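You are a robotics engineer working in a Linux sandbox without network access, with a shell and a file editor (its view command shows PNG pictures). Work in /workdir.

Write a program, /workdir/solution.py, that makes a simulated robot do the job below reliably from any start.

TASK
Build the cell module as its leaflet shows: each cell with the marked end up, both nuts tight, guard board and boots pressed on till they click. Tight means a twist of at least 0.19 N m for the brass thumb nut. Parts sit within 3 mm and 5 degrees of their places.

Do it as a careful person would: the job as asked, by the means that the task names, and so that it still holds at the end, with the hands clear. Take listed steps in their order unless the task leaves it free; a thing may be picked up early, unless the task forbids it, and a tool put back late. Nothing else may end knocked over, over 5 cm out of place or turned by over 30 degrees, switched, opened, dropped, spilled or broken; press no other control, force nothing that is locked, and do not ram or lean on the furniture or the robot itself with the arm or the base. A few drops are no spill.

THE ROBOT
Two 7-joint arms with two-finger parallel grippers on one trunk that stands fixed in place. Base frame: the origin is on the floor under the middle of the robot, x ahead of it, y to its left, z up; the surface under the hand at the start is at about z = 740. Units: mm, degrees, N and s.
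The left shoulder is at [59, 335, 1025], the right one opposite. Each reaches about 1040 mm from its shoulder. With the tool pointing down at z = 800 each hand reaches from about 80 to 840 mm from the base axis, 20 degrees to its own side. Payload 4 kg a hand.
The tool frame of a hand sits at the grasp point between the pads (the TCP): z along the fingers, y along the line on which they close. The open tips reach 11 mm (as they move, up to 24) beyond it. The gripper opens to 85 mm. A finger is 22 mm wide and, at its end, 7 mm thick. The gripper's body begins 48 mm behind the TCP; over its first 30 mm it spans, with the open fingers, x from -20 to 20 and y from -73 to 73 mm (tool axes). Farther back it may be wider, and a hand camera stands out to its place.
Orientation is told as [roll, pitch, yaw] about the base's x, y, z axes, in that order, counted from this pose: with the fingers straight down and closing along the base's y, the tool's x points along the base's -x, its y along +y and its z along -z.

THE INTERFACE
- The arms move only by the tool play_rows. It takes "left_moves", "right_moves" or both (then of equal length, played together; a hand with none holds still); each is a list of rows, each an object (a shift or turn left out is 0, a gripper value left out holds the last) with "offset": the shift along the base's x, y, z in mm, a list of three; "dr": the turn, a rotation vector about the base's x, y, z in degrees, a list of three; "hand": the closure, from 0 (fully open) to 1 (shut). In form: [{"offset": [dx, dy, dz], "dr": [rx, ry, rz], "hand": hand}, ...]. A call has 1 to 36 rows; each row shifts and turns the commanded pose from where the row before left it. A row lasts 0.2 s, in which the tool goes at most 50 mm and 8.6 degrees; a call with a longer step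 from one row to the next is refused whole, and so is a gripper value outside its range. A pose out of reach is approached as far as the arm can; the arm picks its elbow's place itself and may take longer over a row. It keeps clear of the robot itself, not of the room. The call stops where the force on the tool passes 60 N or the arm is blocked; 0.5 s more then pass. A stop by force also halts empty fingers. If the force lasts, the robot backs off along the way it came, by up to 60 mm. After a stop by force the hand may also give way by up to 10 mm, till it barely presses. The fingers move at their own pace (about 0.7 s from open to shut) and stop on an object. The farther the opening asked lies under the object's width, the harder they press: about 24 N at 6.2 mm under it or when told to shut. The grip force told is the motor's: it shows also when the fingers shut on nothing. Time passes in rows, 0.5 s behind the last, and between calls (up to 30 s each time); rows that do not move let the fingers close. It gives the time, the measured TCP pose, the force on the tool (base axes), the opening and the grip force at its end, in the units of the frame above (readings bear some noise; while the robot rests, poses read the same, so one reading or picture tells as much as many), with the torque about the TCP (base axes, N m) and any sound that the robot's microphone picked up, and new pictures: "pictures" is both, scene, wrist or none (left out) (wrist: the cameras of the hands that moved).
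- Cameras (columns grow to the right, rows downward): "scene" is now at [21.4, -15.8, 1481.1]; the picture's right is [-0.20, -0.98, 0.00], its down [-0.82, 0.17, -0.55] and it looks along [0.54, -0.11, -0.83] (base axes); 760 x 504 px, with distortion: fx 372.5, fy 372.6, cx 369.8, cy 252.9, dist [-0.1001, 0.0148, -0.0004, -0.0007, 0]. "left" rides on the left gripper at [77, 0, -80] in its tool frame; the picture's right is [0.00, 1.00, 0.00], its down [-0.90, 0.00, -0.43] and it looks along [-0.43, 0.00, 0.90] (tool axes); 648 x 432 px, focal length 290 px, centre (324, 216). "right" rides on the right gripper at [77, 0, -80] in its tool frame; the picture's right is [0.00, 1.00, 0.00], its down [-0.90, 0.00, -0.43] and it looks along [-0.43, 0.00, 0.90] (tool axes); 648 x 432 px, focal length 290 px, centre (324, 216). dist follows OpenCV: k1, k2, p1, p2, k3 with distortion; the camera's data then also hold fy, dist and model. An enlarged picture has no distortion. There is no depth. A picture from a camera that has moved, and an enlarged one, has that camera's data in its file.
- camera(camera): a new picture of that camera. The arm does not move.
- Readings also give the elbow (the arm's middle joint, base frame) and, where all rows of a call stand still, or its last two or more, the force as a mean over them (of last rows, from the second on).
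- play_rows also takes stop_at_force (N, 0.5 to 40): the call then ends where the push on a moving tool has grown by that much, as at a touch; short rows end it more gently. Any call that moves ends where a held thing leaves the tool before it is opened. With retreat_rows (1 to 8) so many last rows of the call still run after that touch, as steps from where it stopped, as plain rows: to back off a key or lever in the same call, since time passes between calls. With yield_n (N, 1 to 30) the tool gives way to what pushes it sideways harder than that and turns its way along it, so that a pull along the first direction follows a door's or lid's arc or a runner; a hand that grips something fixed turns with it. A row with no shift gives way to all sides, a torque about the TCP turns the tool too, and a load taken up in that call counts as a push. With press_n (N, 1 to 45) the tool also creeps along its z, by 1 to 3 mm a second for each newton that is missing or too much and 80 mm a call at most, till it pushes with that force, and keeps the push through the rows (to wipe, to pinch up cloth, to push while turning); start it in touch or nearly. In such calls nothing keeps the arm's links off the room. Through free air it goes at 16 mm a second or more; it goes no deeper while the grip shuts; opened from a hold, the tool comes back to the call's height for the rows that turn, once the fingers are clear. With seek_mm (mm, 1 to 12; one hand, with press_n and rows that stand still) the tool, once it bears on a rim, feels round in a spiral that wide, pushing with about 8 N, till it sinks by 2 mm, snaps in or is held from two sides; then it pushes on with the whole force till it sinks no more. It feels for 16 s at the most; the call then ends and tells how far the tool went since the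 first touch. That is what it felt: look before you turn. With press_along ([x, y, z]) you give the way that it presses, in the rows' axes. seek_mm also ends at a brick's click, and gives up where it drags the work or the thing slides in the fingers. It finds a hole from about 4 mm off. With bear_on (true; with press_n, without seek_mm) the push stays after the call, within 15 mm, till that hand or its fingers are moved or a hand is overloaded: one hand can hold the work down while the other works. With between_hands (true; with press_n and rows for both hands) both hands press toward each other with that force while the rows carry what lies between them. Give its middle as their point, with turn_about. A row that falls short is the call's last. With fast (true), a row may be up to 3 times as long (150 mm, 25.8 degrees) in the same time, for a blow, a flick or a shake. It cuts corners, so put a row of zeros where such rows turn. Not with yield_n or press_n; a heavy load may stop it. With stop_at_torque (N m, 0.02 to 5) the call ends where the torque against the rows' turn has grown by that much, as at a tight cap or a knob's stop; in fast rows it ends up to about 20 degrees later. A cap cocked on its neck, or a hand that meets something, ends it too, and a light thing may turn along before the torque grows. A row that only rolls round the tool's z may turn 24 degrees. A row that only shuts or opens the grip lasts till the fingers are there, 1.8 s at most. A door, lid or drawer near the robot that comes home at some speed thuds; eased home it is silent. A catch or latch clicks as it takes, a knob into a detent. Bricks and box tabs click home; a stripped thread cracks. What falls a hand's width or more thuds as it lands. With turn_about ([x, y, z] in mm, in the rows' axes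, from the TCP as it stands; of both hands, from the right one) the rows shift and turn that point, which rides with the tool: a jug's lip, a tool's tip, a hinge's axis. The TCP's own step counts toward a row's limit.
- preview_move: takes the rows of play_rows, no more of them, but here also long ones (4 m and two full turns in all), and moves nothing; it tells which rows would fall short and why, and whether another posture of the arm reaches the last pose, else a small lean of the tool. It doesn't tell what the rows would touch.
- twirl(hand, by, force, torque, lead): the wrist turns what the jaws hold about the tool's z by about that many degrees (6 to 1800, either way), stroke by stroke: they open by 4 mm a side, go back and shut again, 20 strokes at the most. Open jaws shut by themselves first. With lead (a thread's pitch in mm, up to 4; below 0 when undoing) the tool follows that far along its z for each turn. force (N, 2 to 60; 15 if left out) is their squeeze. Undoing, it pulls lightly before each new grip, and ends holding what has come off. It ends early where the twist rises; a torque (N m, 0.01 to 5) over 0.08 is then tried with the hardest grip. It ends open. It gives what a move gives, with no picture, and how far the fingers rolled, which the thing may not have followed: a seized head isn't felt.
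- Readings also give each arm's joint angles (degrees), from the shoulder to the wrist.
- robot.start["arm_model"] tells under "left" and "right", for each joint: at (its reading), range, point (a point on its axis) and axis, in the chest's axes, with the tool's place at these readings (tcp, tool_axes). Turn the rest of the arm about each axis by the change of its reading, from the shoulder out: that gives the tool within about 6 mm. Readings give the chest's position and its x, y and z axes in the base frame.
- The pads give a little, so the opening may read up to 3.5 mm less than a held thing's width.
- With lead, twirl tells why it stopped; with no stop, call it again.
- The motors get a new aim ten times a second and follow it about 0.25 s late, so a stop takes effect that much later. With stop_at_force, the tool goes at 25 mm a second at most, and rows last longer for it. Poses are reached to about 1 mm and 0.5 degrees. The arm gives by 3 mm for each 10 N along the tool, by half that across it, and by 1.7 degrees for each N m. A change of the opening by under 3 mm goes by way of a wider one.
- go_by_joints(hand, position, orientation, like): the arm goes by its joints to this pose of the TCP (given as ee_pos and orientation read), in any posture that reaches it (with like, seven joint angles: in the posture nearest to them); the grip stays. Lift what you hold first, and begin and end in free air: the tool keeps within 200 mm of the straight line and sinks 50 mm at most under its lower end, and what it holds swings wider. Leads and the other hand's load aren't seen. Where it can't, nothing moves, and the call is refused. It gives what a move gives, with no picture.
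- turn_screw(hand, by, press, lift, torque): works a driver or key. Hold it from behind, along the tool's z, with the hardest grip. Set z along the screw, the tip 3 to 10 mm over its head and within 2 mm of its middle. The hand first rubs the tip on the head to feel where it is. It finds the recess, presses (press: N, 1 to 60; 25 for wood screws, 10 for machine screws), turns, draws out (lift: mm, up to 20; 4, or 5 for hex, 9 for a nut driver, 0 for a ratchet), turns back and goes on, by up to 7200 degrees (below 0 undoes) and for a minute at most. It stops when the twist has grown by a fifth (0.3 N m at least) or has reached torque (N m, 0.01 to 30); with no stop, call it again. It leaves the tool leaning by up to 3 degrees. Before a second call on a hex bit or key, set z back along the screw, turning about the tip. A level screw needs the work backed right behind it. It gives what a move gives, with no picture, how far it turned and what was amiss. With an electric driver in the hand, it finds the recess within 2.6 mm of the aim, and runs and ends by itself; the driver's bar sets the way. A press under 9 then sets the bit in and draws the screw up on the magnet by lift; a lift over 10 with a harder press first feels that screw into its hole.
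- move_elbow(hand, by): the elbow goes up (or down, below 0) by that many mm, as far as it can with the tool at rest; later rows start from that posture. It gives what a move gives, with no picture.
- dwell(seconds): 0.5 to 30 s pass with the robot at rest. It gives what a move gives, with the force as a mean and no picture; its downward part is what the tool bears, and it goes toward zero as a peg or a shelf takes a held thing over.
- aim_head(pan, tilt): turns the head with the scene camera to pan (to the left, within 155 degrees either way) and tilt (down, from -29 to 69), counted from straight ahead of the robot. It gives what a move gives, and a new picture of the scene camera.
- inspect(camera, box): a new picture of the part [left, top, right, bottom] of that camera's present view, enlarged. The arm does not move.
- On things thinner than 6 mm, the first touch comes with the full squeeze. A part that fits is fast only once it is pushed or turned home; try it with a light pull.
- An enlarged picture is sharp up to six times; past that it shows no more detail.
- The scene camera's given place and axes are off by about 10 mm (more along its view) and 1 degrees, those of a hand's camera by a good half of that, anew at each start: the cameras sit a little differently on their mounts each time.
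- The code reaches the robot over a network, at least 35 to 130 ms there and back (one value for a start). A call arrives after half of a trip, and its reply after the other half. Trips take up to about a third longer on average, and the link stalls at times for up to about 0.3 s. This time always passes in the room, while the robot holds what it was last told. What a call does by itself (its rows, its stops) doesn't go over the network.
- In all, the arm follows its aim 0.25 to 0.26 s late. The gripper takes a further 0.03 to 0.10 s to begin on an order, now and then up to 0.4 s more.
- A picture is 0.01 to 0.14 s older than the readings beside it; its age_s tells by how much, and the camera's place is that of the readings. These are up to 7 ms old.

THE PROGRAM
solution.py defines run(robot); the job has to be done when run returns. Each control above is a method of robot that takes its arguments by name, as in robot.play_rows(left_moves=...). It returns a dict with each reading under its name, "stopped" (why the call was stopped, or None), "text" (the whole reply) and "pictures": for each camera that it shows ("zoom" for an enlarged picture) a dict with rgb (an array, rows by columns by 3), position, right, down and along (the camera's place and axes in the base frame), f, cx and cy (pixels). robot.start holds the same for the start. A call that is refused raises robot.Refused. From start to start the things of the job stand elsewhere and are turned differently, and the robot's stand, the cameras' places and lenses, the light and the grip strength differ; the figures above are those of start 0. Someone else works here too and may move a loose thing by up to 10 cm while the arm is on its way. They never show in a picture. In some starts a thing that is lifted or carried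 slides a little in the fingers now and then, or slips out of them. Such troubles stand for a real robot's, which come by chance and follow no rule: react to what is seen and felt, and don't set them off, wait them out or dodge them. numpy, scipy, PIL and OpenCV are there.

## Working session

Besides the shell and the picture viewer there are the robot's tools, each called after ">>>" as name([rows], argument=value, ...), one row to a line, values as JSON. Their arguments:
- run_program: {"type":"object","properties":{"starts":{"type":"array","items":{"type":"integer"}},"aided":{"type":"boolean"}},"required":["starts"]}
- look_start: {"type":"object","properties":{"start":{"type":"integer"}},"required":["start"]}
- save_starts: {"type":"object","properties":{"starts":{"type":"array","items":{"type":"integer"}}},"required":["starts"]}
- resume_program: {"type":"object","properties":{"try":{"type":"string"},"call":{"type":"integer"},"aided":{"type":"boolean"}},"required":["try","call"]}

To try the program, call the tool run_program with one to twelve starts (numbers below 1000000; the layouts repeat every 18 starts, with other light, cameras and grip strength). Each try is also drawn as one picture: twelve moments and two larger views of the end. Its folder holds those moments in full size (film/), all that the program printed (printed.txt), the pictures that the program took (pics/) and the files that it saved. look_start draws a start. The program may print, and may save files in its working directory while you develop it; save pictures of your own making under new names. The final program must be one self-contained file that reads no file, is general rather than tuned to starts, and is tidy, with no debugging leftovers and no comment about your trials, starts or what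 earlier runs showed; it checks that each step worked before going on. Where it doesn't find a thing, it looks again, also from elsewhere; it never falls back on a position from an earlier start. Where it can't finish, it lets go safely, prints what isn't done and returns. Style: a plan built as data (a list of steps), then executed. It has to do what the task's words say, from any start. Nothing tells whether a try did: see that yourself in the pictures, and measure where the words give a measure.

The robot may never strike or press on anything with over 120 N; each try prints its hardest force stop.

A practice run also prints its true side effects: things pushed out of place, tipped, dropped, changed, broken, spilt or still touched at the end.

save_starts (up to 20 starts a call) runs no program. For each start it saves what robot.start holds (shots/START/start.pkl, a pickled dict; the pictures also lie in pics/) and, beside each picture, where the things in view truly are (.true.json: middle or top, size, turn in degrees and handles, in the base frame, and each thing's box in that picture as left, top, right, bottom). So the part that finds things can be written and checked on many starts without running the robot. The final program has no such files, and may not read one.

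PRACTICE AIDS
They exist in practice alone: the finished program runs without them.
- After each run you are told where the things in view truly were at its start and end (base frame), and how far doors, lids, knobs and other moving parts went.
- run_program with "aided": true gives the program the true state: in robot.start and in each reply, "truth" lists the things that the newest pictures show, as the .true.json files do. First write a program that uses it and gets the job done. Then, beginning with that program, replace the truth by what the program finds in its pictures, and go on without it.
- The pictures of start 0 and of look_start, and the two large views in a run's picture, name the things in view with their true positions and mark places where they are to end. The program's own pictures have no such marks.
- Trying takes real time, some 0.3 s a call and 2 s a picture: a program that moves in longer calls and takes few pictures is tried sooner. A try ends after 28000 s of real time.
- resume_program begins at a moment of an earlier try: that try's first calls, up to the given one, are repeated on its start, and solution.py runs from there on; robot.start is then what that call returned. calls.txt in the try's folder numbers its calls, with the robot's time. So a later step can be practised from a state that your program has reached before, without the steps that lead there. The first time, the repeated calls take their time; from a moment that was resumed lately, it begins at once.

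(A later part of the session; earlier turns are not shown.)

```bash
cd /workdir; for s in 1 2 6 9 12 15; do grep '^RES\|Error\|Trouble' runs/025_start$s/out.txt | sed 's/np.float64//g; s/array//g; s/\(\.[0-9]\)[0-9]*/\1/g' | cut -c5-110 | tr '\n' ';'; echo; echo; done
```

```text
flipped [(([428.8 , 70.4, 746.4]), (178.8)), (([606.2, 46.9, 752.6]), (1.6))];got nut True 0;setup trouble holder the holder is no longer where it was;got holder True 0;dragged [-0.2 -0.5 -0.1] 0.6;dragged [-0.7 -0.6 0.3] 0.3;dragged [-2.4 -5.4 -0.1] 0.5;trouble plate the fingers did not get hold of the plate;trouble plate the fingers did not get hold of the plate;trouble plate the plate could not be gripped where it lay;trouble plate the plate could not be gripped where it lay;trouble plate the fingers did not get hold of the plate;

setup trouble nut the fingers did not get hold of the nut;got nut True 0;flipped [(([381.6 , -148.5, 754.4]), (179.8))];got holder True 0;dragged [6.3 -3.5 -0.0] 0.0;dragged [4.8 0.6 0.1] 0.3;dragged [1.4 1.0 -0.4] 0.0;trouble plate the fingers did not get hold of the plate;trouble plate the fingers did not get hold of the plate;trouble plate the plate could not be gripped where it lay;trouble plate the fingers did not get hold of the plate;got plate True 4;

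flipped [(([373.7 , 8.1, 749.2]), (179.7))];got board True 0;flipped [(([332.7, -89.4, 757.5]), (179.8))];got cover True 0;dragged [0.5 -2.7 -0.1] 0.6;dragged [-0.0 -4.5 0.2] 0.3;dragged [-0.4 0.5 0.0] 0.3;got plate True 0;

flipped [(([445.5, -97.4, 749.0]), (179.5))];got board True 0;flipped [(([345.7, -97.7, 757.5]), (179.5))];got cover True 0;dragged [0.3 0.5 0.8] 1.8;dragged [-0.0 -0.2 -0.2] 2.9;dragged [-6.5 -12.6 -0.4] 0.0;got plate True 0;

flipped [(([397.3, 34.5, 749.5]), (179.7))];trouble board the board slipped out of the fingers;got board True 1;flipped [(([355.7, 153.3 , 757.6]), (179.7))];got cover True 0;dragged [1.7 -4.6 0.2] 0.4;dragged [0.7 -4.0 -0.0] 0.3;dragged [0.3 0.6 0.0] 0.0;got plate True 0;trouble plate the plate slipped out of the fingers;got plate True 1;

flipped [(([450.1, -10.7, 749.5]), (179.7))];got board True 0;flipped [(([389.7, -68.9, 757.7]), (179.6))];got cover True 0;dragged [0.5 -0.7 0.3] 0.2;dragged [-1.2 -3.3 -0.0] 1.9;dragged [0.2 -0.3 0.0] 1.2;got plate True 0;
```

```bash
cd /workdir; ls; wc -l src/*.py; cat mk.sh build.sh lg sm
```

```text
build.sh
dev
lg
mk.sh
mont.py
pics
runs
shots
sm
solution.py
src
start0
  272 src/a_geom.py
   79 src/b_models.py
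  410 src/c_vision.py
  244 src/d_robot.py
  212 src/e_bench.py
  214 src/f_grips.py
  276 src/g_job.py
 1707 total
#!/bin/sh
# mk.sh [x_file]: development build of solution.py
cd /workdir && ./build.sh && cat dev/lib.py dev/harness.py dev/${1:-x_run}.py > solution.py && python -c "import ast;ast.parse(open('solution.py').read())"
#!/bin/sh
cd /workdir; cat src/*.py > dev/lib.py
#!/bin/sh
# lg run from [to]: log of steps
sed -n "/^STEP $2 /,/^STATE ${3:-99} /p" /workdir/runs/$1/out.txt | cut -c1-${W:-200} | grep -v '^  File\|^    \|^Traceback\|^left\|^chest\|^head\|^right_\(el\|jo\)'
#!/bin/sh
# sm run: summary of each try
for d in /workdir/runs/$1*; do echo "== ${d##*/}"; awk '/^STEP/{s=$2} /^(PRINT|CRASH|END|FINAL)/||(/^STOCK/&&!/new missing \[\]/)||/seek_mm|heard: [^s]/{print s": "$0}' $d/out.txt | cut -c1-${W:-190} | head -${N:-14}; done
```

```bash
cd /workdir; cat src/a_geom.py src/b_models.py
```

```text
"""Builds the cell module of the leaflet with two arms.

The hand cameras survey the table and are calibrated on what they see. Every part is a model
of boxes and cylinders that is found by its colours and fitted to the edges in the pictures.
PLAN lists the leaflet's steps; each one is picked, measured in the hand, fitted by feel and checked.
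Units: mm, degrees, N, s. A pose is a 4 x 4 matrix in the robot's base frame.
"""
import itertools
import re
from collections import namedtuple
from contextlib import suppress
from functools import cached_property, lru_cache

import cv2
import numpy as np
from scipy import ndimage
from scipy.optimize import least_squares
from scipy.spatial.transform import Rotation

# ---------------------------------------------------------------- geometry

X, Y, Z = np.eye(3)
TABLE = 740


def rot(vector):
    """Rotation matrices from rotation vectors in degrees."""
    return Rotation.from_rotvec(np.asarray(vector, float), degrees=True).as_matrix()


def rotvec(matrix):
    return Rotation.from_matrix(matrix).as_rotvec(degrees=True)


def pose(position=(0, 0, 0), axes=np.eye(3)):
    position, axes = np.asarray(position, float), np.asarray(axes, float)
    result = np.zeros(np.broadcast_shapes(position.shape[:-1], axes.shape[:-2]) + (4, 4))
    result[..., :3, :3], result[..., :3, 3], result[..., 3, 3] = axes, position, 1
    return result


def inverse(frame):
    axes = np.swapaxes(frame[..., :3, :3], -1, -2)
    return pose(-(axes @ frame[..., :3, 3:])[..., 0], axes)


def shifted(frame, offset):
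    return pose(frame[..., :3, 3] + offset, frame[..., :3, :3])


def apply(frame, points):
    """Points of a frame (or of a stack of frames) in the frame's parent."""
    origin = frame[:3, 3] if frame.ndim == 2 else frame[..., None, :3, 3]
    return np.asarray(points) @ np.swapaxes(frame[..., :3, :3], -1, -2) + origin


def dot(a, b):
    return np.einsum('...i,...i->...', a, b)


def length(vector):
    return np.sqrt(dot(vector, vector))


def unit(vector):
    return vector / (length(vector)[..., None] + 1e-9)


def angle(a, b):
    return np.degrees(np.arctan2(length(np.cross(a, b)), dot(a, b)))


def swing(a, b):
    """The smallest rotation that turns direction a into direction b."""
    return rot(unit(np.cross(a, b) + 1e-7 * X) * angle(a, b)[..., None])


def gap(a, b):
    """Distance and angle between two poses."""
    return length(a[:3, 3] - b[:3, 3]), length(rotvec(a[:3, :3] @ b[:3, :3].T))


class Solids:
    """A set of boxes and cylinders, for clearances and lines of sight."""

    def __init__(self, frames, halves, rounds):
        self.frames = np.reshape(frames, (-1, 4, 4))
        self.halves = np.reshape(halves, (-1, 3))
        self.rounds = np.asarray(rounds, bool)

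    @staticmethod
    def union(sets):
        sets = list(sets) + [Solids([], [], [])]
        return Solids(*(np.concatenate([getattr(s, name) for s in sets]) for name in ('frames', 'halves', 'rounds')))

    def moved(self, frame):
        return Solids(frame @ self.frames, self.halves, self.rounds)

    def grown(self, margin):
        return Solids(self.frames, self.halves + margin, self.rounds)

    def near(self, points, radius):
        keep = self.distances(np.reshape(points, (-1, 3))).min(axis=1) < radius
        return Solids(self.frames[keep], self.halves[keep], self.rounds[keep])

    def distances(self, points):
        """Signed distance from each solid (rows) to each point (columns)."""
        local = np.abs(apply(inverse(self.frames), points))
        local[self.rounds, :, 0] = length(local[self.rounds, :, :2])
        local[self.rounds, :, 1] = 0
        local -= self.halves[:, None]
        deepest = np.maximum(np.maximum(local[..., 0], local[..., 1]), local[..., 2])
        return length(np.maximum(local, 0)) + np.minimum(deepest, 0)

    def distance(self, points):
        return self.distances(np.reshape(points, (-1, 3))).min(axis=0, initial=999).reshape(np.shape(points)[:-1])

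    def entries(self, starts, ends):
        """How far along each line, from 0 to 1, it first enters a solid; 1 if it enters none."""
        back = inverse(self.frames)
        start = apply(back, starts)
        ray = apply(back, np.atleast_2d(ends)) - start + 1e-9
        half = np.maximum(self.halves - 0.25, 0.01)[:, None]
        a, b = (-half - start) / ray, (half - start) / ray
        enter, leave = np.minimum(a, b).max(axis=2), np.maximum(a, b).min(axis=2)
        square = dot(ray[..., :2], ray[..., :2])
        middle = -dot(start[..., :2], ray[..., :2]) / square
        chord = np.sqrt(np.maximum(middle ** 2 - (dot(start[..., :2], start[..., :2]) - half[..., 0] ** 2) / square, 0))
        chord[~self.rounds] = np.inf
        enter, leave = np.maximum(enter, middle - chord).clip(0), np.minimum(leave, middle + chord)
        return np.where(enter < leave, enter, 1).min(axis=0, initial=1)

    def hides(self, points, eye):
        return self.entries(points, eye) < 1


class Relief:
    """How high the solids rise over each square millimetre of the table."""

    CORNER, SIZE = np.array([100, -800]), np.array([1100, 1500])

    def __init__(self, solids):
        self.heights = np.full(self.SIZE, TABLE, np.float32)
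        for frame, half, is_round in zip(solids.frames, solids.halves + 0.5, solids.rounds):
            middle, extent = frame[:2, 3] - self.CORNER, np.abs(frame[:2, :3]) @ half + 1
            patch = tuple(map(slice, *np.clip([middle - extent, middle + extent], 0, self.SIZE).astype(int)))
            feet = np.insert(np.mgrid[patch].reshape(2, -1).T + self.CORNER, 2, TABLE, axis=1)
            rise = 500 * (1 - Solids(frame, half, [is_round]).entries(feet + 500 * Z, feet))
            self.heights[patch] = np.maximum(self.heights[patch], TABLE + rise.reshape(self.heights[patch].shape))
        self.widened = {0: self.heights}

    def under(self, points, margin=0):
        """The greatest height within a margin round each point."""
        if margin not in self.widened:
            self.widened[margin] = cv2.dilate(self.heights, cv2.getStructuringElement(cv2.MORPH_ELLIPSE, (2 * margin + 1,) * 2))
        cells = np.clip(points[..., :2] - self.CORNER + 0.5, 0, self.SIZE - 1).astype(int)
        return self.widened[margin][cells[..., 0], cells[..., 1]]

    def headroom(self, points, margin=0):
        return (points[:, 2] - self.under(points, margin)).min()


Shape = namedtuple('Shape', 'centre half colour round dome slopes', defaults=[False, 0, None])


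def box(size_x, size_y, bottom, top, colour=None, x=0, y=0):
    """A box; with no height, a rectangle that is drawn on a face."""
    return Shape(np.array([x, y, (bottom + top) / 2]), np.array([size_x, size_y, top - bottom]) / 2, colour)


def rod(diameter, bottom, top, colour=None, x=0, y=0, dome=0, slopes=(0, 90)):
    """An upright cylinder; with no height, a hole or disc that is drawn on a face.

    Its top rim is rounded by dome and joins two faces with the given slopes.
    """
    return box(diameter, diameter, bottom, top, colour, x, y)._replace(round=True, dome=dome, slopes=slopes)


def spread(half, step):
    count = max(1, int(round(2 * half / step)))
    return ((np.arange(count) + 0.5) / count * 2 - 1) * half


def ring(radius, step):
    turns = spread(np.pi, min(step / radius, np.pi / 4))
    return np.stack([np.cos(turns), np.sin(turns), 0 * turns], axis=1)


def faces(shape):
    """Which ways along z a shape's flat faces look; a mark at the very bottom looks down."""
    return (1, -1) if shape.half[2] else (1,) if shape.centre[2] else (-1,)


def shape_edges(shape, step):
    """Rows of (point, tangent, normals of the two faces, radius if the edge is a rounded one)."""
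    centre, half, ends = shape.centre, shape.half, faces(shape)
    if shape.round:
        for end, out in itertools.product(ends, ring(half[0], step)):
            dome, normals = shape.dome * (end > 0), (Z * end, out if half[2] else Z * end)
            if dome:
                normals = [Z * np.cos(slope) + out * np.sin(slope) for slope in np.radians(shape.slopes)]
            yield centre + out * (half[0] - dome) + Z * end * (half[2] - dome), np.cross(Z, out), *normals, dome
        for side, z in itertools.product(ends if half[2] else (), spread(half[2] - shape.dome / 2, step)):
            yield centre + Z * (z - shape.dome / 2), Z * side, Z, -Z, half[0]
        return
    for along, first, second in ((X, Z, Y), (Y, Z, X), (Z, X, Y))[:3 if half[2] else 2]:
        for a, b, t in itertools.product(ends, (1, -1), spread(half @ along, step)):
            yield centre + along * t + (first * a + second * b) * half, along, first * a, second * b if half[2] else Z, 0


def shape_skin(shape, step):
    """Rows of (point, normal) all over a shape."""
    centre, half = shape.centre, shape.half
    for normal, first, second in ((Z, X, Y), (X, Y, Z), (Y, Z, X))[:1 if shape.round or not half[2] else 3]:
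        for side, a, b in itertools.product(faces(shape), spread(half @ first, step), spread(half @ second, step)):
            if not shape.round or np.hypot(a, b) < half[0] - 0.5:
                yield centre + normal * side * half + first * a + second * b, normal * side
    if shape.round and half[2]:
        for out, z in itertools.product(ring(half[0], step), spread(half[2], step)):
            yield centre + out * half[0] + Z * z, out


class Model:
    """A part's shapes, with samples of its visible edges and of its coloured skin. z is up when it is built in."""

    def __init__(self, key, step, shapes):
        self.key, self.shapes = COLOURS.index(key), shapes
        solid = [s for s in shapes if s.half[2]]
        self.solids = Solids([pose(s.centre) for s in solid], [s.half for s in solid], [s.round for s in solid])
        self.round = all(s.round for s in shapes)
        self.height = max(s.centre[2] + s.half[2] for s in solid)
        self.middle = Z * self.height / 2
        self.flip = pose(2 * max(solid, key=lambda s: s.half.prod()).centre, rot(180 * X))
        self._sample_edges(step)
        self._sample_skin(1.2 * step)
        self.radius = length(self.hull - self.middle).max()

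    def _sample_edges(self, step):
        rows = [(*row, index) for index, shape in enumerate(self.shapes) for row in shape_edges(shape, step)]
        point, tangent, first, second, limb, owner = map(np.array, zip(*rows))
        beside, over, across = (self.solids.distance(point + 0.2 * (a * first + b * second)) < 0
                                for a, b in ((1, -1), (-1, 1), (1, 1)))
        seam = (limb == 0) & (dot(first, second) == 0) & ((beside ^ over) & ~across | beside & over)
        self.points, self.tangents, self.firsts, self.seconds, self.limbs, self.owners = (
            column[~seam] for column in (point, tangent, first, second, limb, owner))
        self.hull = self.points + self.limbs[:, None] * unit(self.firsts + self.seconds)

    def _sample_skin(self, step):
        rows = []
        for index, shape in enumerate(self.shapes):
            later = [s for s in self.shapes[index + 1:] if not s.half[2]]
            marks = Solids([pose(s.centre) for s in later], [s.half for s in later], [s.round for s in later])
            point, normal = map(np.array, zip(*shape_skin(shape, step)))
            bare = (self.solids.distance(point + 0.2 * normal) > 0) & (marks.distance(point) > 0.3)
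            rows += [(p, n, COLOURS.index(shape.colour)) for p, n in zip(point[bare], normal[bare])]
        self.skin, self.normals, self.colours = map(np.array, zip(*rows))
        inner = self.skin - 3 * self.normals
        self.core = np.vstack([self.middle, inner[self.solids.distance(inner) < -2.9]])

    def outline(self, eye):
        """The edge samples as seen from an eye in the model's frame, and which ones face it."""
        sight = eye - self.points
        side = unit(np.cross(self.tangents, sight))
        limb = self.limbs * np.where(dot(side, self.firsts + self.seconds) < 0, -1, 1)
        first, second = dot(sight, self.firsts) > 0, dot(sight, self.seconds) > 0
        return self.points + limb[:, None] * side, np.where(limb == 0, first | second, first ^ second)

    def turn_between(self, a, b):
        """The angle between two poses; of a round part, between the lines of its axis."""
        return 90 - abs(90 - angle(a[:3, 2], b[:3, 2])) if self.round else gap(a, b)[1]


# ---------------------------------------------------------------- the kit

COLOURS = [None, 'teal', 'red', 'yellow', 'brass', 'copper', 'green', 'blue', 'black', 'dark', 'white', 'grey', 'metal']
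COLUMNS, ROWS, POSTS = (-42, -14, 14, 42), (-21, 21), (-72, 72)
SOCKETS = list(itertools.product(COLUMNS, ROWS))
TERMINALS = {'red': (101, -26), 'black': (-101, -26)}


def boot(colour):
    return Model(colour, 1.5, [rod(18, 0, 18.1, colour, dome=0.8, slopes=(38, 90)),
                               rod(10.6, 5, 21, colour, dome=0.8, slopes=(0, 38)), rod(7.5, 0, 0)])


MODELS = {
    'mat': Model('blue', 8, [box(330, 580, 0, 6, 'blue'), box(263, 101, 6, 18, 'grey', -6.5, 216),
                             box(30, 60, 6, 14, None, 11, -92), *(box(6, 34, 6, 16, None, x, y) for x in (-5, 27) for y in (4, 89)),
                             *(rod(5, 6, 22, None, -122, y) for y in (-241, -175))]),
    'bin': Model('grey', 8, [box(322, 465, 0, 85, 'grey')]),
    'shirts': Model('blue', 12, [box(330, 274, 0, 34, 'blue')]),
    'leaflet': Model('yellow', 6, [box(320, 420, 0, 10, None, 114, 120), box(62, 147, 10, 10, 'metal'),
                                   box(38, 110, 10, 10, 'yellow'), box(24, 36, 10, 10), rod(14, 10, 10, 'red', -17.5, -64.5)]),
    'base': Model('red', 4, [box(230, 100, 0, 11, 'metal'), box(112.2, 71.8, 11, 33.5, 'black'), rod(10, 33.5, 33.5),
                             *(rod(23.4, 33.5, 33.5, None, x, y) for x, y in SOCKETS),
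                             *(rod(5.6, 11, 110.5, None, x, dome=2.7) for x in POSTS),
                             *(rod(20.6, 11, 15.2, colour, *at) for colour, at in TERMINALS.items()),
                             *(rod(6, 15.2, 30.7, None, *at, dome=2.9) for at in TERMINALS.values())]),
    'cover': Model('yellow', 4, [box(172, 54, 20, 26, 'yellow'), box(30, 8, 26, 35, 'black'),
                                 *(box(104, 14, 9, 20, None, 0, y) for y in (-20, 20)),
                                 *(rod(17, 0, 20, None, x) for x in POSTS), *(rod(7.4, 26, 26, None, x) for x in POSTS)]),
    'holder': Model('black', 4, [box(113, 72, 0, 12, 'black'), box(168, 26, 0, 12, 'black'),
                                 *(rod(6, 12, 29, 'black', x, dome=2.9) for x in COLUMNS),
                                 *(rod(22, 12, 12, None, x, y) for x, y in SOCKETS),
                                 *(rod(7, 12, 12, None, x) for x in POSTS)]),
    'cell': Model('teal', 2.5, [rod(21, 0, 70, 'teal'), rod(17.6, 70, 70, 'red'), rod(8.4, 70, 70), rod(17.6, 0, 0, 'metal')]),
    'plate': Model('copper', 3, [box(48, 56, 0, 2, 'copper'), *(rod(7.5, 2, 2, None, x) for x in (-14, 14))]),
    'board': Model('green', 2.5, [box(22, 1, 0, 6), box(30, 8, 6, 8.4), box(56, 34, 8.4, 10, 'green'),
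                                  box(44, 30.5, 10, 18, 'metal'), box(36, 20, 18, 18, 'grey')]),
    'sensor': Model('yellow', 1.5, [rod(7, 0, 28, 'metal'), rod(12, 28, 46, 'yellow')]),
    'nut': Model('brass', 2, [rod(15, 0, 4), rod(25, 4, 14, 'brass'), rod(6.2, 14, 14), rod(7, 0, 0)]),
    'red boot': boot('red'),
    'black boot': boot('dark'),
    'sleeve': Model('white', 2, [rod(16, 0, 50, 'white'), rod(7.6, 50, 50), rod(7.6, 0, 0)]),
}

SURROUNDINGS = {'bin': pose((0, -563.5, 0)), 'shirts': pose((-49, 470, 0))}
IN_TRAY, EITHER_WAY_UP = ('cell', 'sensor'), ('sleeve', 'plate')

TUMBLED = [rot(heading * Z) @ rot(tilt * Y) for tilt in range(0, 181, 15)
           for heading in spread(180, 15 / max(np.sin(np.radians(tilt)), 0.01))]


def level(step, turn=180):
    """Orientations of a part that lies flat."""
    return [rot(yaw * Z) for yaw in range(0, turn, step)]


def tipped(step, *tilts):
    """Orientations of a part that is tilted about its own axes."""
    return [yaw @ rot(tilt) for yaw in level(step, 360) for tilt in tilts]


Stock = namedtuple('Stock', 'count orientations heights sure', defaults=[0.46])
KIT = {
    'mat': Stock(1, level(2, 360), [0], 0.3),
    'leaflet': Stock(1, [rot(yaw * Z) @ rot(-61 * Y) for yaw in range(-30, 31, 2)], [-2]),
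    'base': Stock(1, level(4, 360), [3]),
    'cover': Stock(1, level(5) + tipped(10, 30 * X, 60 * X, 90 * X, 159 * X, 20 * Y, 40 * Y), [4]),
    'holder': Stock(1, level(5) + tipped(10, 30 * X, 60 * X, 90 * X, 155 * X, 20 * Y, 40 * Y), [4]),
    'cell': Stock(8, TUMBLED, [4]),
    'plate': Stock(2, level(10) + tipped(20, 25 * X, 25 * Y, 65 * X, 65 * Y), [3, 16]),
    'board': Stock(1, level(10) + tipped(12, 28 * X, 60 * X, 95 * X, 140 * X, 180 * X, 45 * Y, 90 * Y, 140 * Y), [6]),
    'sensor': Stock(1, TUMBLED, [3]),
    'nut': Stock(2, TUMBLED, [3]),
    'red boot': Stock(1, TUMBLED, [3]),
    'black boot': Stock(1, TUMBLED, [3]),
    'sleeve': Stock(2, TUMBLED, [3]),
}
```

```bash
cd /workdir; cat src/c_vision.py
```

```text
# ---------------------------------------------------------------- pictures

CAMERA_MOUNT = pose((77, 0, -80), rot(-25.5 * Y) @ rot(90 * Z))
NEAR = (3, 2, 1.2, 0.8)
FAR, WIDE = (5, 4, *NEAR), (12, 8, 6, 5, 4, *NEAR)
LOOSE, SLIDING = (20, 20, 20, 30, 30, 30), (10, 10, 0.02, 0.01, 0.01, 5)
STANCES = ('upright', 'lying', 'leaning')
HUES = {'red': (-20, 11, 0.4), 'copper': (11, 29, 0.35), 'brass': (29, 48, 0.35), 'yellow': (41, 62, 0.35),
        'green': (105, 158, 0.28), 'teal': (158, 195, 0.2), 'blue': (200, 225, 0.25)}


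class Item:
    """A thing on the table or in the module."""

    def __init__(self, kind, frame):
        self.kind, self.pose, self.model = kind, frame, MODELS[kind]

    @property
    def centre(self):
        return apply(self.pose, self.model.middle)

    @property
    def solids(self):
        return self.model.solids.moved(self.pose)

    def has_room(self, things, leeway=0):
        """Whether it keeps out of the table and the other things. It may stand in the mat's tray, and cloth gives way."""
        core, hollow = apply(self.pose, self.model.core), ('shirts', 'mat' if self.kind in IN_TRAY else None)
        if any(thing.kind == self.kind and length(thing.centre - self.centre) < 10 for thing in things):
            return False
        firm = solids_of(thing for thing in things if thing.kind not in hollow)
        return core[:, 2].min() > TABLE - 2 - leeway and firm.near(self.centre, self.model.radius).distance(core).min() > -0.5 - leeway

    def air(self, things):
        """How far it is from resting on the table or on one of the things."""
        hull = apply(self.pose, self.model.hull)
        return abs(min(hull[:, 2].min() - TABLE, solids_of(things).near(self.centre, self.model.radius + 5).distance(hull).min()))


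def solids_of(things, but=None):
    return Solids.union(thing.solids for thing in things if thing is not but)


class Camera:
    """What is learnt about a camera: how it sits on its mount, and its colour cast."""

    def __init__(self):
        self.correction = np.eye(4)
        self.balance = np.ones(3, np.float32)


class View:
    """A picture with the place of its camera."""

    def __init__(self, camera, picture, mount=None, blockers=Solids.union([])):
        self.camera, self.rgb, self.blockers = camera, picture['rgb'], blockers
        axes = Rotation.from_matrix(np.column_stack([picture[k] for k in ('right', 'down', 'along')])).as_matrix()
        self.given = pose(picture['position'], axes) if mount is None else mount
        self.f, self.centre = picture['f'], np.array([picture['cx'], picture['cy']]) - 0.5
        self.size = np.array(self.rgb.shape[1::-1])

    @property
    def frame(self):
        return self.given @ self.camera.correction

    @property
    def eye(self):
        return self.frame[:3, 3]

    def project(self, points):
        """Pixels and depths of points."""
        local = apply(inverse(self.frame), points)
        depth = np.maximum(local[..., 2], 1)
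        return local[..., :2] * (self.f / depth[..., None]) + self.centre, depth

    def plane(self, corner, scale):
        """The mapping to pixels from a level grid with this corner and spacing."""
        to_ray = self.frame[:3, :3].T @ np.column_stack([X * scale, Y * scale, corner - self.eye])
        return np.array([[self.f, 0, self.centre[0]], [0, self.f, self.centre[1]], [0, 0, 1]]) @ to_ray

    def shows(self, pixels, margin=2):
        return ((pixels > margin) & (pixels < self.size - 1 - margin)).all(axis=-1)

    @cached_property
    def tones(self):
        """Log brightness and two colour differences: edges look alike in light and in shade."""
        logs = np.log(cv2.GaussianBlur(self.rgb.astype(np.float32), (0, 0), 0.7) + 25)
        return logs @ np.float32([[0.3, 0.5, 0.2], [0.8, -0.8, 0], [0.4, 0.4, -0.8]]).T

    @cached_property
    def colours(self):
        """For each pixel, one bit for each of COLOURS that it may be."""
        smooth = cv2.GaussianBlur(self.rgb, (0, 0), 0.7) * self.camera.balance
        hue, strength, value = cv2.split(cv2.cvtColor(smooth, cv2.COLOR_RGB2HSV))
        masks = {name: ((hue - low) % 360 < high - low) & (strength > least) & (strength * value > 0.09)
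                 for name, (low, high, least) in HUES.items()}
        patch = np.ones((int(26 * self.f / (self.eye[2] - TABLE)) | 1,) * 2)
        masks['black'] = (value < 0.55) & (strength * value < 0.1)
        masks['grey'] = (value > 0.42) & (strength < 0.25)
        masks['metal'] = masks['grey'] | masks['black'] | masks['blue']
        masks['dark'] = masks['black'] & (value < 0.72 * cv2.morphologyEx(value, cv2.MORPH_CLOSE, patch))
        masks['white'] = masks['grey'] & (value > np.maximum(1.22 * cv2.morphologyEx(value, cv2.MORPH_OPEN, patch), 1))
        return sum(masks[name].astype(np.uint16) << bit for bit, name in enumerate(COLOURS) if name)


Matches = namedtuple('Matches', 'points normals errors weights samples')
Agreement = namedtuple('Agreement', 'edges colours samples')


def in_sight(item, view, points, facing, others):
    """Indices of those points of an item that the view shows."""
    samples = np.flatnonzero(facing & view.shows(view.project(points)[0]))
    if len(samples) == 0:
        return samples
    sight = item.centre + unit(view.eye - item.centre) * np.arange(0, 300, 20)[:, None]
    nearby = Solids.union([others, view.blockers]).near(sight, item.model.radius + 12)
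    return samples[~Solids.union([item.solids, nearby]).hides(points[samples], view.eye)]


def match_edges(item, view, reach, others):
    """Looks across each visible edge of an item, up to reach mm, for the edge in the picture."""
    model, eye = item.model, view.eye
    local, facing = model.outline(apply(inverse(item.pose), eye))
    points = apply(item.pose, local)
    samples = in_sight(item, view, points + unit(eye - points) * np.minimum(model.limbs, 3)[:, None], facing, others)
    if len(samples) < 8:
        return None
    points = points[samples]
    pixels = view.project(points)[0]
    normals = unit(np.cross(model.tangents[samples] @ item.pose[:3, :3].T, points - eye))
    across = unit((normals @ view.frame[:3, :3])[:, :2])
    scale = dot(view.project(points + 0.1 * normals)[0] - pixels, across) / 0.1
    span = max(reach * np.median(scale), 2.0)
    steps = np.arange(-np.ceil(span) - 2, np.ceil(span) + 2.1, 0.5)
    line = pixels[:, None] + across[:, None] * steps[:, None]
    strips = np.array([cv2.remap(view.tones, (line + side * across[:, None, ::-1] * [1, -1]).astype(np.float32), None,
                                 cv2.INTER_LINEAR, borderMode=cv2.BORDER_REPLICATE) for side in (-1.2, 0, 1.2)])
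    slope = length((strips[:, :, 2:] - strips[:, :, :-2]).mean(axis=0))
    slope *= slope ** 2 / (slope ** 2 + 0.7 * length(strips[2] - strips[0])[:, 1:-1] ** 2 + 1e-9)
    left, middle, right, steps = slope[:, :-2], slope[:, 1:-1], slope[:, 2:], steps[2:-2]
    merit = ((middle >= left) & (middle > right)) * middle / (middle + 0.08) * np.exp(-0.7 * (steps / span) ** 2)
    row, best = np.arange(len(samples)), merit.argmax(axis=1)
    left, middle, right = left[row, best], middle[row, best], right[row, best]
    found = steps[best] + 0.25 * np.clip((right - left) / np.maximum(2 * middle - left - right, 1e-6), -1, 1)
    weights = (merit[row, best] > 0) * middle ** 2 / (middle ** 2 + 0.025 ** 2)
    return Matches(points, normals * scale[:, None], found, weights, samples)


def refine(groups, views, things, reaches=NEAR, slack=LOOSE, axes=np.eye(3), cameras=()):
    """Fits groups of items, each moving as one body, and the mounts of the given cameras to the edges in the views.

    things may hide them; slack is how far a group may be off, in mm along the three axes and in degrees about them.
    """
    others = {item: solids_of(things, item) for group in groups for item in group}
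    prior = np.concatenate([np.tile(slack, len(groups)), np.tile(LOOSE, len(cameras))]) ** -2.0
    total = np.zeros(len(prior))
    for reach in reaches:
        blocks = []
        for (index, group), view in itertools.product(enumerate(groups), views):
            for found in filter(None, (match_edges(item, view, reach, others[item]) for item in group)):
                rows = np.zeros((len(found.errors), len(prior) // 6, 2, 3))
                rows[:, index] = sensitivity(found, group[0].centre) @ axes
                if view.camera in cameras:
                    rows[:, len(groups) + cameras.index(view.camera)] = -sensitivity(found, view.eye) @ view.frame[:3, :3]
                noise = np.hypot(0.5, 0.25 * reach * length(found.normals))
                blocks.append((rows.reshape(len(noise), -1) / noise[:, None], found.errors / noise, found.weights))
        if not blocks:
            return
        rows, errors, weights = map(np.concatenate, zip(*blocks))
        step = np.zeros(len(prior))
        for width in (3, 2, 1.5, 1):
            trust = weights / (1 + ((errors - rows @ step) / width) ** 2) ** 2
            step = np.linalg.solve(rows.T @ (rows * trust[:, None]) + np.diag(prior), rows.T @ (errors * trust) - prior * total)
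        total += step
        for group, change in zip(groups, step.reshape(-1, 6)):
            motion = pose(group[0].centre + axes @ change[:3], rot(axes @ change[3:])) @ pose(-group[0].centre)
            for item in group:
                item.pose = motion @ item.pose
        for camera, change in zip(cameras, step.reshape(-1, 6)[len(groups):]):
            camera.correction = camera.correction @ pose(change[:3], rot(change[3:]))


def sensitivity(found, pivot):
    """By how many pixels each matched edge moves for a millimetre of shift and a degree of turn about a pivot."""
    return np.stack([found.normals, np.radians(np.cross(found.points - pivot, found.normals))], axis=1)


def table_features(view, middle):
    """Corner features of a view laid flat on the table: places there, descriptors and rays."""
    axes, scale = view.frame[:3, :3], 0.8
    corners = (np.array([[0, 0], [1, 0], [0, 1], [1, 1]]) * view.size - view.centre) / view.f
    rays = np.column_stack([corners, np.ones(4)]) @ axes.T
    ground = view.eye + rays * ((TABLE + 20 - view.eye[2]) / np.minimum(rays[:, 2:], -0.2))
    low, high = (np.clip(end, middle - 480, middle + 480) for end in (ground.min(axis=0), ground.max(axis=0)))
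    to_ray = axes.T @ np.column_stack([X * scale, Y * scale, [low[0], low[1], TABLE + 20] - view.eye])
    to_pixel = np.array([[view.f, 0, view.centre[0]], [0, view.f, view.centre[1]], [0, 0, 1]]) @ to_ray
    grey = np.uint8(255 * (cv2.cvtColor(view.rgb, cv2.COLOR_RGB2GRAY) / 255) ** 0.7)
    size = tuple(int(side) + 16 for side in (high - low)[:2] / scale)
    flat, inside = (cv2.warpPerspective(image, to_pixel, size, flags=cv2.INTER_LINEAR | cv2.WARP_INVERSE_MAP, borderMode=mode)
                    for image, mode in ((grey, cv2.BORDER_REPLICATE), (np.ones_like(grey), cv2.BORDER_CONSTANT)))
    sift = cv2.SIFT_create(contrastThreshold=0.015)
    spots = {(*k.pt, k.size, k.octave) for k in sift.detect(flat, cv2.erode(inside, np.ones((15, 15)))) if k.size < 20}
    spots, descriptors = sift.compute(flat, [cv2.KeyPoint(x, y, width, 0, 0, octave) for x, y, width, octave in sorted(spots)])
    spots = np.reshape([(k.pt[0] - 0.25, k.pt[1] - 0.25, 1) for k in spots], (-1, 3))
    return spots[:, :2] * scale + low[:2], descriptors, unit(spots @ to_ray.T)


def calibrate_mounts(views, middle):
    """Finds the camera corrections with which the rays to the same features meet."""
    cameras = list(dict.fromkeys(view.camera for view in views))
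    features = [table_features(view, middle) for view in views]
    pairs = []
    for (i, a), (j, b) in itertools.combinations(enumerate(features), 2):
        if length(views[i].eye - views[j].eye) < 20 or min(len(a[0]), len(b[0])) < 2:
            continue
        close = np.uint8(length(a[0][:, None] - b[0]) < 70)
        for best in cv2.BFMatcher().knnMatch(a[1], b[1], 2, mask=close):
            if len(best) == 2 and best[0].distance < min(220, 0.75 * best[1].distance):
                pairs.append((i, j, a[2][best[0].queryIdx], b[2][best[0].trainIdx]))
    first, second, first_ray, second_ray = map(np.array, zip(*pairs))
    given, owner = np.array([view.given for view in views]), [cameras.index(view.camera) for view in views]

    def corrections(values):
        return pose(values.reshape(-1, 6)[:, :3], rot(values.reshape(-1, 6)[:, 3:] / 10))

    def misses(values):
        frames = given @ corrections(values)[owner]
        a, b = frames[first], frames[second]
        normal = unit(np.cross(dot(a[:, :3, :3], first_ray[:, None]), dot(b[:, :3, :3], second_ray[:, None])))
        return np.append(dot(b[:, :3, 3] - a[:, :3, 3], normal), 0.02 * values)

    values = np.zeros(6 * len(cameras))
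    for width in (5, 2, 1, 0.5, 0.25):
        values = least_squares(misses, values, loss='cauchy', f_scale=width, max_nfev=30).x
    for camera, correction in zip(cameras, corrections(values)):
        camera.correction = correction


def balance_colours(views):
    """Scales each camera's colours so that the table comes out a neutral grey of 1."""
    for camera in {view.camera for view in views}:
        pixels = np.concatenate([view.rgb[::6, ::6].reshape(-1, 3) for view in views if view.camera is camera]) + 1.0
        weakest = pixels.min(axis=1)
        camera.balance = np.float32(1 / np.median(pixels[weakest > 0.68 * np.percentile(weakest, 85)], axis=0))


def agreement(item, views, things):
    """How well an item's edges and its colours agree with the views, each from 0 to 1, and how many edge samples are in sight."""
    edges, colours, hits = [], [], []
    model, others = item.model, solids_of(things, item)
    skin, normals = apply(item.pose, model.skin), model.normals @ item.pose[:3, :3].T
    for view in views:
        found = match_edges(item, view, 1, others)
        if found is None:
            continue
        edges.append(found.weights * np.exp(-found.errors ** 2 / (0.8 + 0.3 * dot(found.normals, found.normals))))
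        samples = in_sight(item, view, skin, (dot(normals, unit(view.eye - skin)) > 0.3) & (model.colours > 0), others)
        column, row = np.round(view.project(skin[samples])[0]).astype(int).T
        colours.append(model.colours[samples])
        hits.append(view.colours[row, column] >> shaded(model.colours, normals)[samples] & 1)
    if not edges:
        return Agreement(0, 0, 0)
    edges, colours, hits = map(np.concatenate, (edges, colours, hits))
    shares = [(hits[colours == colour].sum() + 1) / (np.sum(colours == colour) + 2) for colour in {*colours, model.key}]
    return Agreement(edges.sum() / (len(edges) + 20), (np.mean(shares) + min(shares)) / 2, len(edges))


def shaded(colours, normals):
    """White shows as such only where the light falls on it."""
    return np.where((colours == COLOURS.index('white')) & (normals[:, 2] < 0.6), COLOURS.index('grey'), colours)


def quality(item, views, things):
    return np.prod(agreement(item, views, things)[:2])


def is_seen(item, views, things):
    edges, colours, _ = agreement(item, views, things)
    return edges * max(colours + 0.6, 0.85) > 0.4


def turned_over(item, views, others, slack):
    """A part refitted the other way up, and how many times likelier that is."""
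    if item.kind in EITHER_WAY_UP or item.kind not in HOLDS:
        return item, 0
    trials, merits = [Item(item.kind, item.pose), Item(item.kind, item.pose @ item.model.flip)], []
    refine([[trial] for trial in trials], views, others, NEAR, slack)
    for trial in trials:
        edges, colours, _ = agreement(trial, views, others)
        merits.append(edges * colours ** 0.5 * np.interp(trial.air(others), (1, 4), (1, 0.76)))
    return trials[1], merits[1] / (merits[0] + 1e-6)


def is_there(item, views, things):
    """Whether the views show an item as it is thought to be, and not rather the other way up."""
    others = [thing for thing in things if thing is not item]
    return is_seen(item, views, others) and turned_over(item, views, others, (2, 2, 2, 3, 3, 3))[1] < 1.15


def is_missed(item, views, things):
    """Whether the views should show an item and do not."""
    return agreement(item, views, things).samples > 25 and not is_there(item, views, things)


def stance_of(frame):
    return 'upright' if abs(frame[2, 2]) > 0.99 else 'lying' if abs(frame[2, 2]) < 0.1 else 'leaning'


class Finder:
    """Finds parts in a region by the share of the views that see each colour at each place in space."""

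    GRID = 2.5

    def __init__(self, views, middle, half):
        self.views, self.corner = views, middle[:2] - half
        self.size = tuple(int(2 * side / self.GRID) for side in np.broadcast_to(half, 2))
        self.layers = {}

    def shows(self, item):
        return sum(view.shows(view.project(item.centre)[0], 10) for view in self.views) > 2

    def layer(self, level):
        """For each colour and each place at one height, the percentage of the views that see it there."""
        if level not in self.layers:
            counts = np.zeros((len(COLOURS), *self.size[::-1]), np.uint8)
            for view in self.views:
                bits = cv2.warpPerspective(view.colours | 1, view.plane((*self.corner, TABLE + level * self.GRID), self.GRID),
                                           self.size, flags=cv2.INTER_NEAREST | cv2.WARP_INVERSE_MAP)
                for colour, count in enumerate(counts):
                    count += bits & 1 << colour > 0
            self.layers[level] = np.uint8(counts * (100 / np.float32(counts[0] + 0.4)))
        return self.layers[level]

    @staticmethod
    def template(model, axes):
        """Places round a turned model's middle, the colour to be seen at each, and its weight."""
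        normals = model.normals @ axes.T
        bare = (normals[:, 2] > -0.2) & (model.colours > 0) & ~model.solids.hides(model.skin, 5000 * axes[2])
        points, normals = (model.skin[bare] - model.middle) @ axes.T, normals[bare]
        colours, key = shaded(model.colours[bare], normals), points[model.colours[bare] == model.key]
        shares = {colour: np.sum(colours == colour) ** 0.15 for colour in set(colours) if COLOURS[colour] not in ('grey', 'metal')}
        rows = []
        for colour, share in shares.items():
            picked = np.random.default_rng(0).permutation(np.flatnonzero(colours == colour))[:int(20 + model.radius / 3)]
            rows += [(points[i] - normals[i] * (1, 1, 0), colour, share / sum(shares.values()) / len(picked)) for i in picked]
        outward = ring(1, 0.4 / (1 + model.radius / 100))
        for out in outward:
            rows.append((key[np.argmax(key @ (out + 0.1 * Z) - 0.05 * length(key[:, :2]))] + out * (4 + model.radius / 60),
                         model.key, -0.5 / len(outward)))
        return rows

    def score(self, model, axes, height):
        total = np.zeros(self.size[::-1], np.float32)
        rows, columns = total.shape
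        for point, colour, weight in self.template(model, axes):
            x, y, level = np.round((point + Z * (height - TABLE)) / self.GRID).astype(int)
            if abs(x) < columns and abs(y) < rows:
                total[max(-y, 0):rows - y, max(-x, 0):columns - x] += (
                    np.float32(weight / 100) * self.layer(level)[colour, max(y, 0):rows + y, max(x, 0):columns + x])
        return total

    def guesses(self, model, frames, known):
        """For the likeliest places in turn, poses that a part may have there; frames are the heights and orientations to try."""
        spots = np.dstack(np.meshgrid(*map(np.arange, self.size))) * self.GRID + self.corner
        floor = Relief(solids_of(known)).under(spots)
        scores = np.array([np.float16(self.score(model, frame[:3, :3], frame[2, 3]) * (floor < frame[2, 3] + 3)) for frame in frames])
        best = scores.max(axis=0).astype(np.float32)
        while best.max() > 0.15:
            row, column = np.unravel_index(best.argmax(), best.shape)
            away = length(spots - spots[row, column])
            best *= np.where(away < 6 + model.radius / 10, 0, np.where(away < 6 + model.radius, 0.7, 1))
            patch = slice(max(row - 2, 0), row + 3), slice(max(column - 2, 0), column + 3)
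            around, poses = scores[(..., *patch)].reshape(len(frames), -1), []
            for index in np.argsort(-around.max(axis=1)):
                frame = shifted(frames[index], (*spots[patch].reshape(-1, 2)[around[index].argmax()], 0)) @ pose(-model.middle)
                if all(model.turn_between(frame, other) > 600 / model.radius for other in poses):
                    poses.append(frame)
                if len(poses) > 90 / model.radius:
                    break
            yield poses

    def settle(self, item, known):
        """The part fitted to the views from a guess, either way up, with its quality."""
        refine([[item]], self.views, known, (16, 12, 12, 8, 8, 6) if item.model.radius > 100 else (8, 6), SLIDING)
        refine([[item]], self.views, known, FAR)
        other, odds = turned_over(item, self.views, known, LOOSE)
        if odds > 1 + 0.05 * item.pose[2, 2]:
            item = other
        return quality(item, self.views, known) * (1 + 0.05 * item.pose[2, 2]) * item.has_room(known), item

    def find(self, kind, count, known, stances=STANCES, heights=None, doubt=0.45):
        """Up to count parts of a kind that are none of the known things, the best ones first."""
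        model, stock, sure, likely = MODELS[kind], KIT[kind], [], []
        frames = [pose(Z * (TABLE + height - ((model.hull - model.middle) @ axes[2]).min()), axes)
                  for height in heights or stock.heights for axes in stock.orientations]
        for pool in filter(None, ([frame for frame in frames if stance_of(frame) == stance] for stance in stances)):
            places = ([item for item in (Item(kind, frame) for frame in poses) if item.has_room(known + sure, 4)]
                      for poses in itertools.islice(self.guesses(model, pool, known + sure), 100))
            for place in itertools.islice(filter(None, places), count - len(sure) + 5):
                merit, item = max((self.settle(item, known + sure) for item in place), key=lambda pair: pair[0])
                if merit > stock.sure and stance_of(item.pose) != 'leaning':
                    sure.append(item)
                elif merit > (1 - doubt) * stock.sure:
                    likely.append((merit, item))
                if len(sure) == count:
                    return sure
        for _, item in sorted(likely, key=lambda pair: -pair[0]):
            if len(sure) < count and item.has_room(sure):
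                sure.append(item)
        return sure
```

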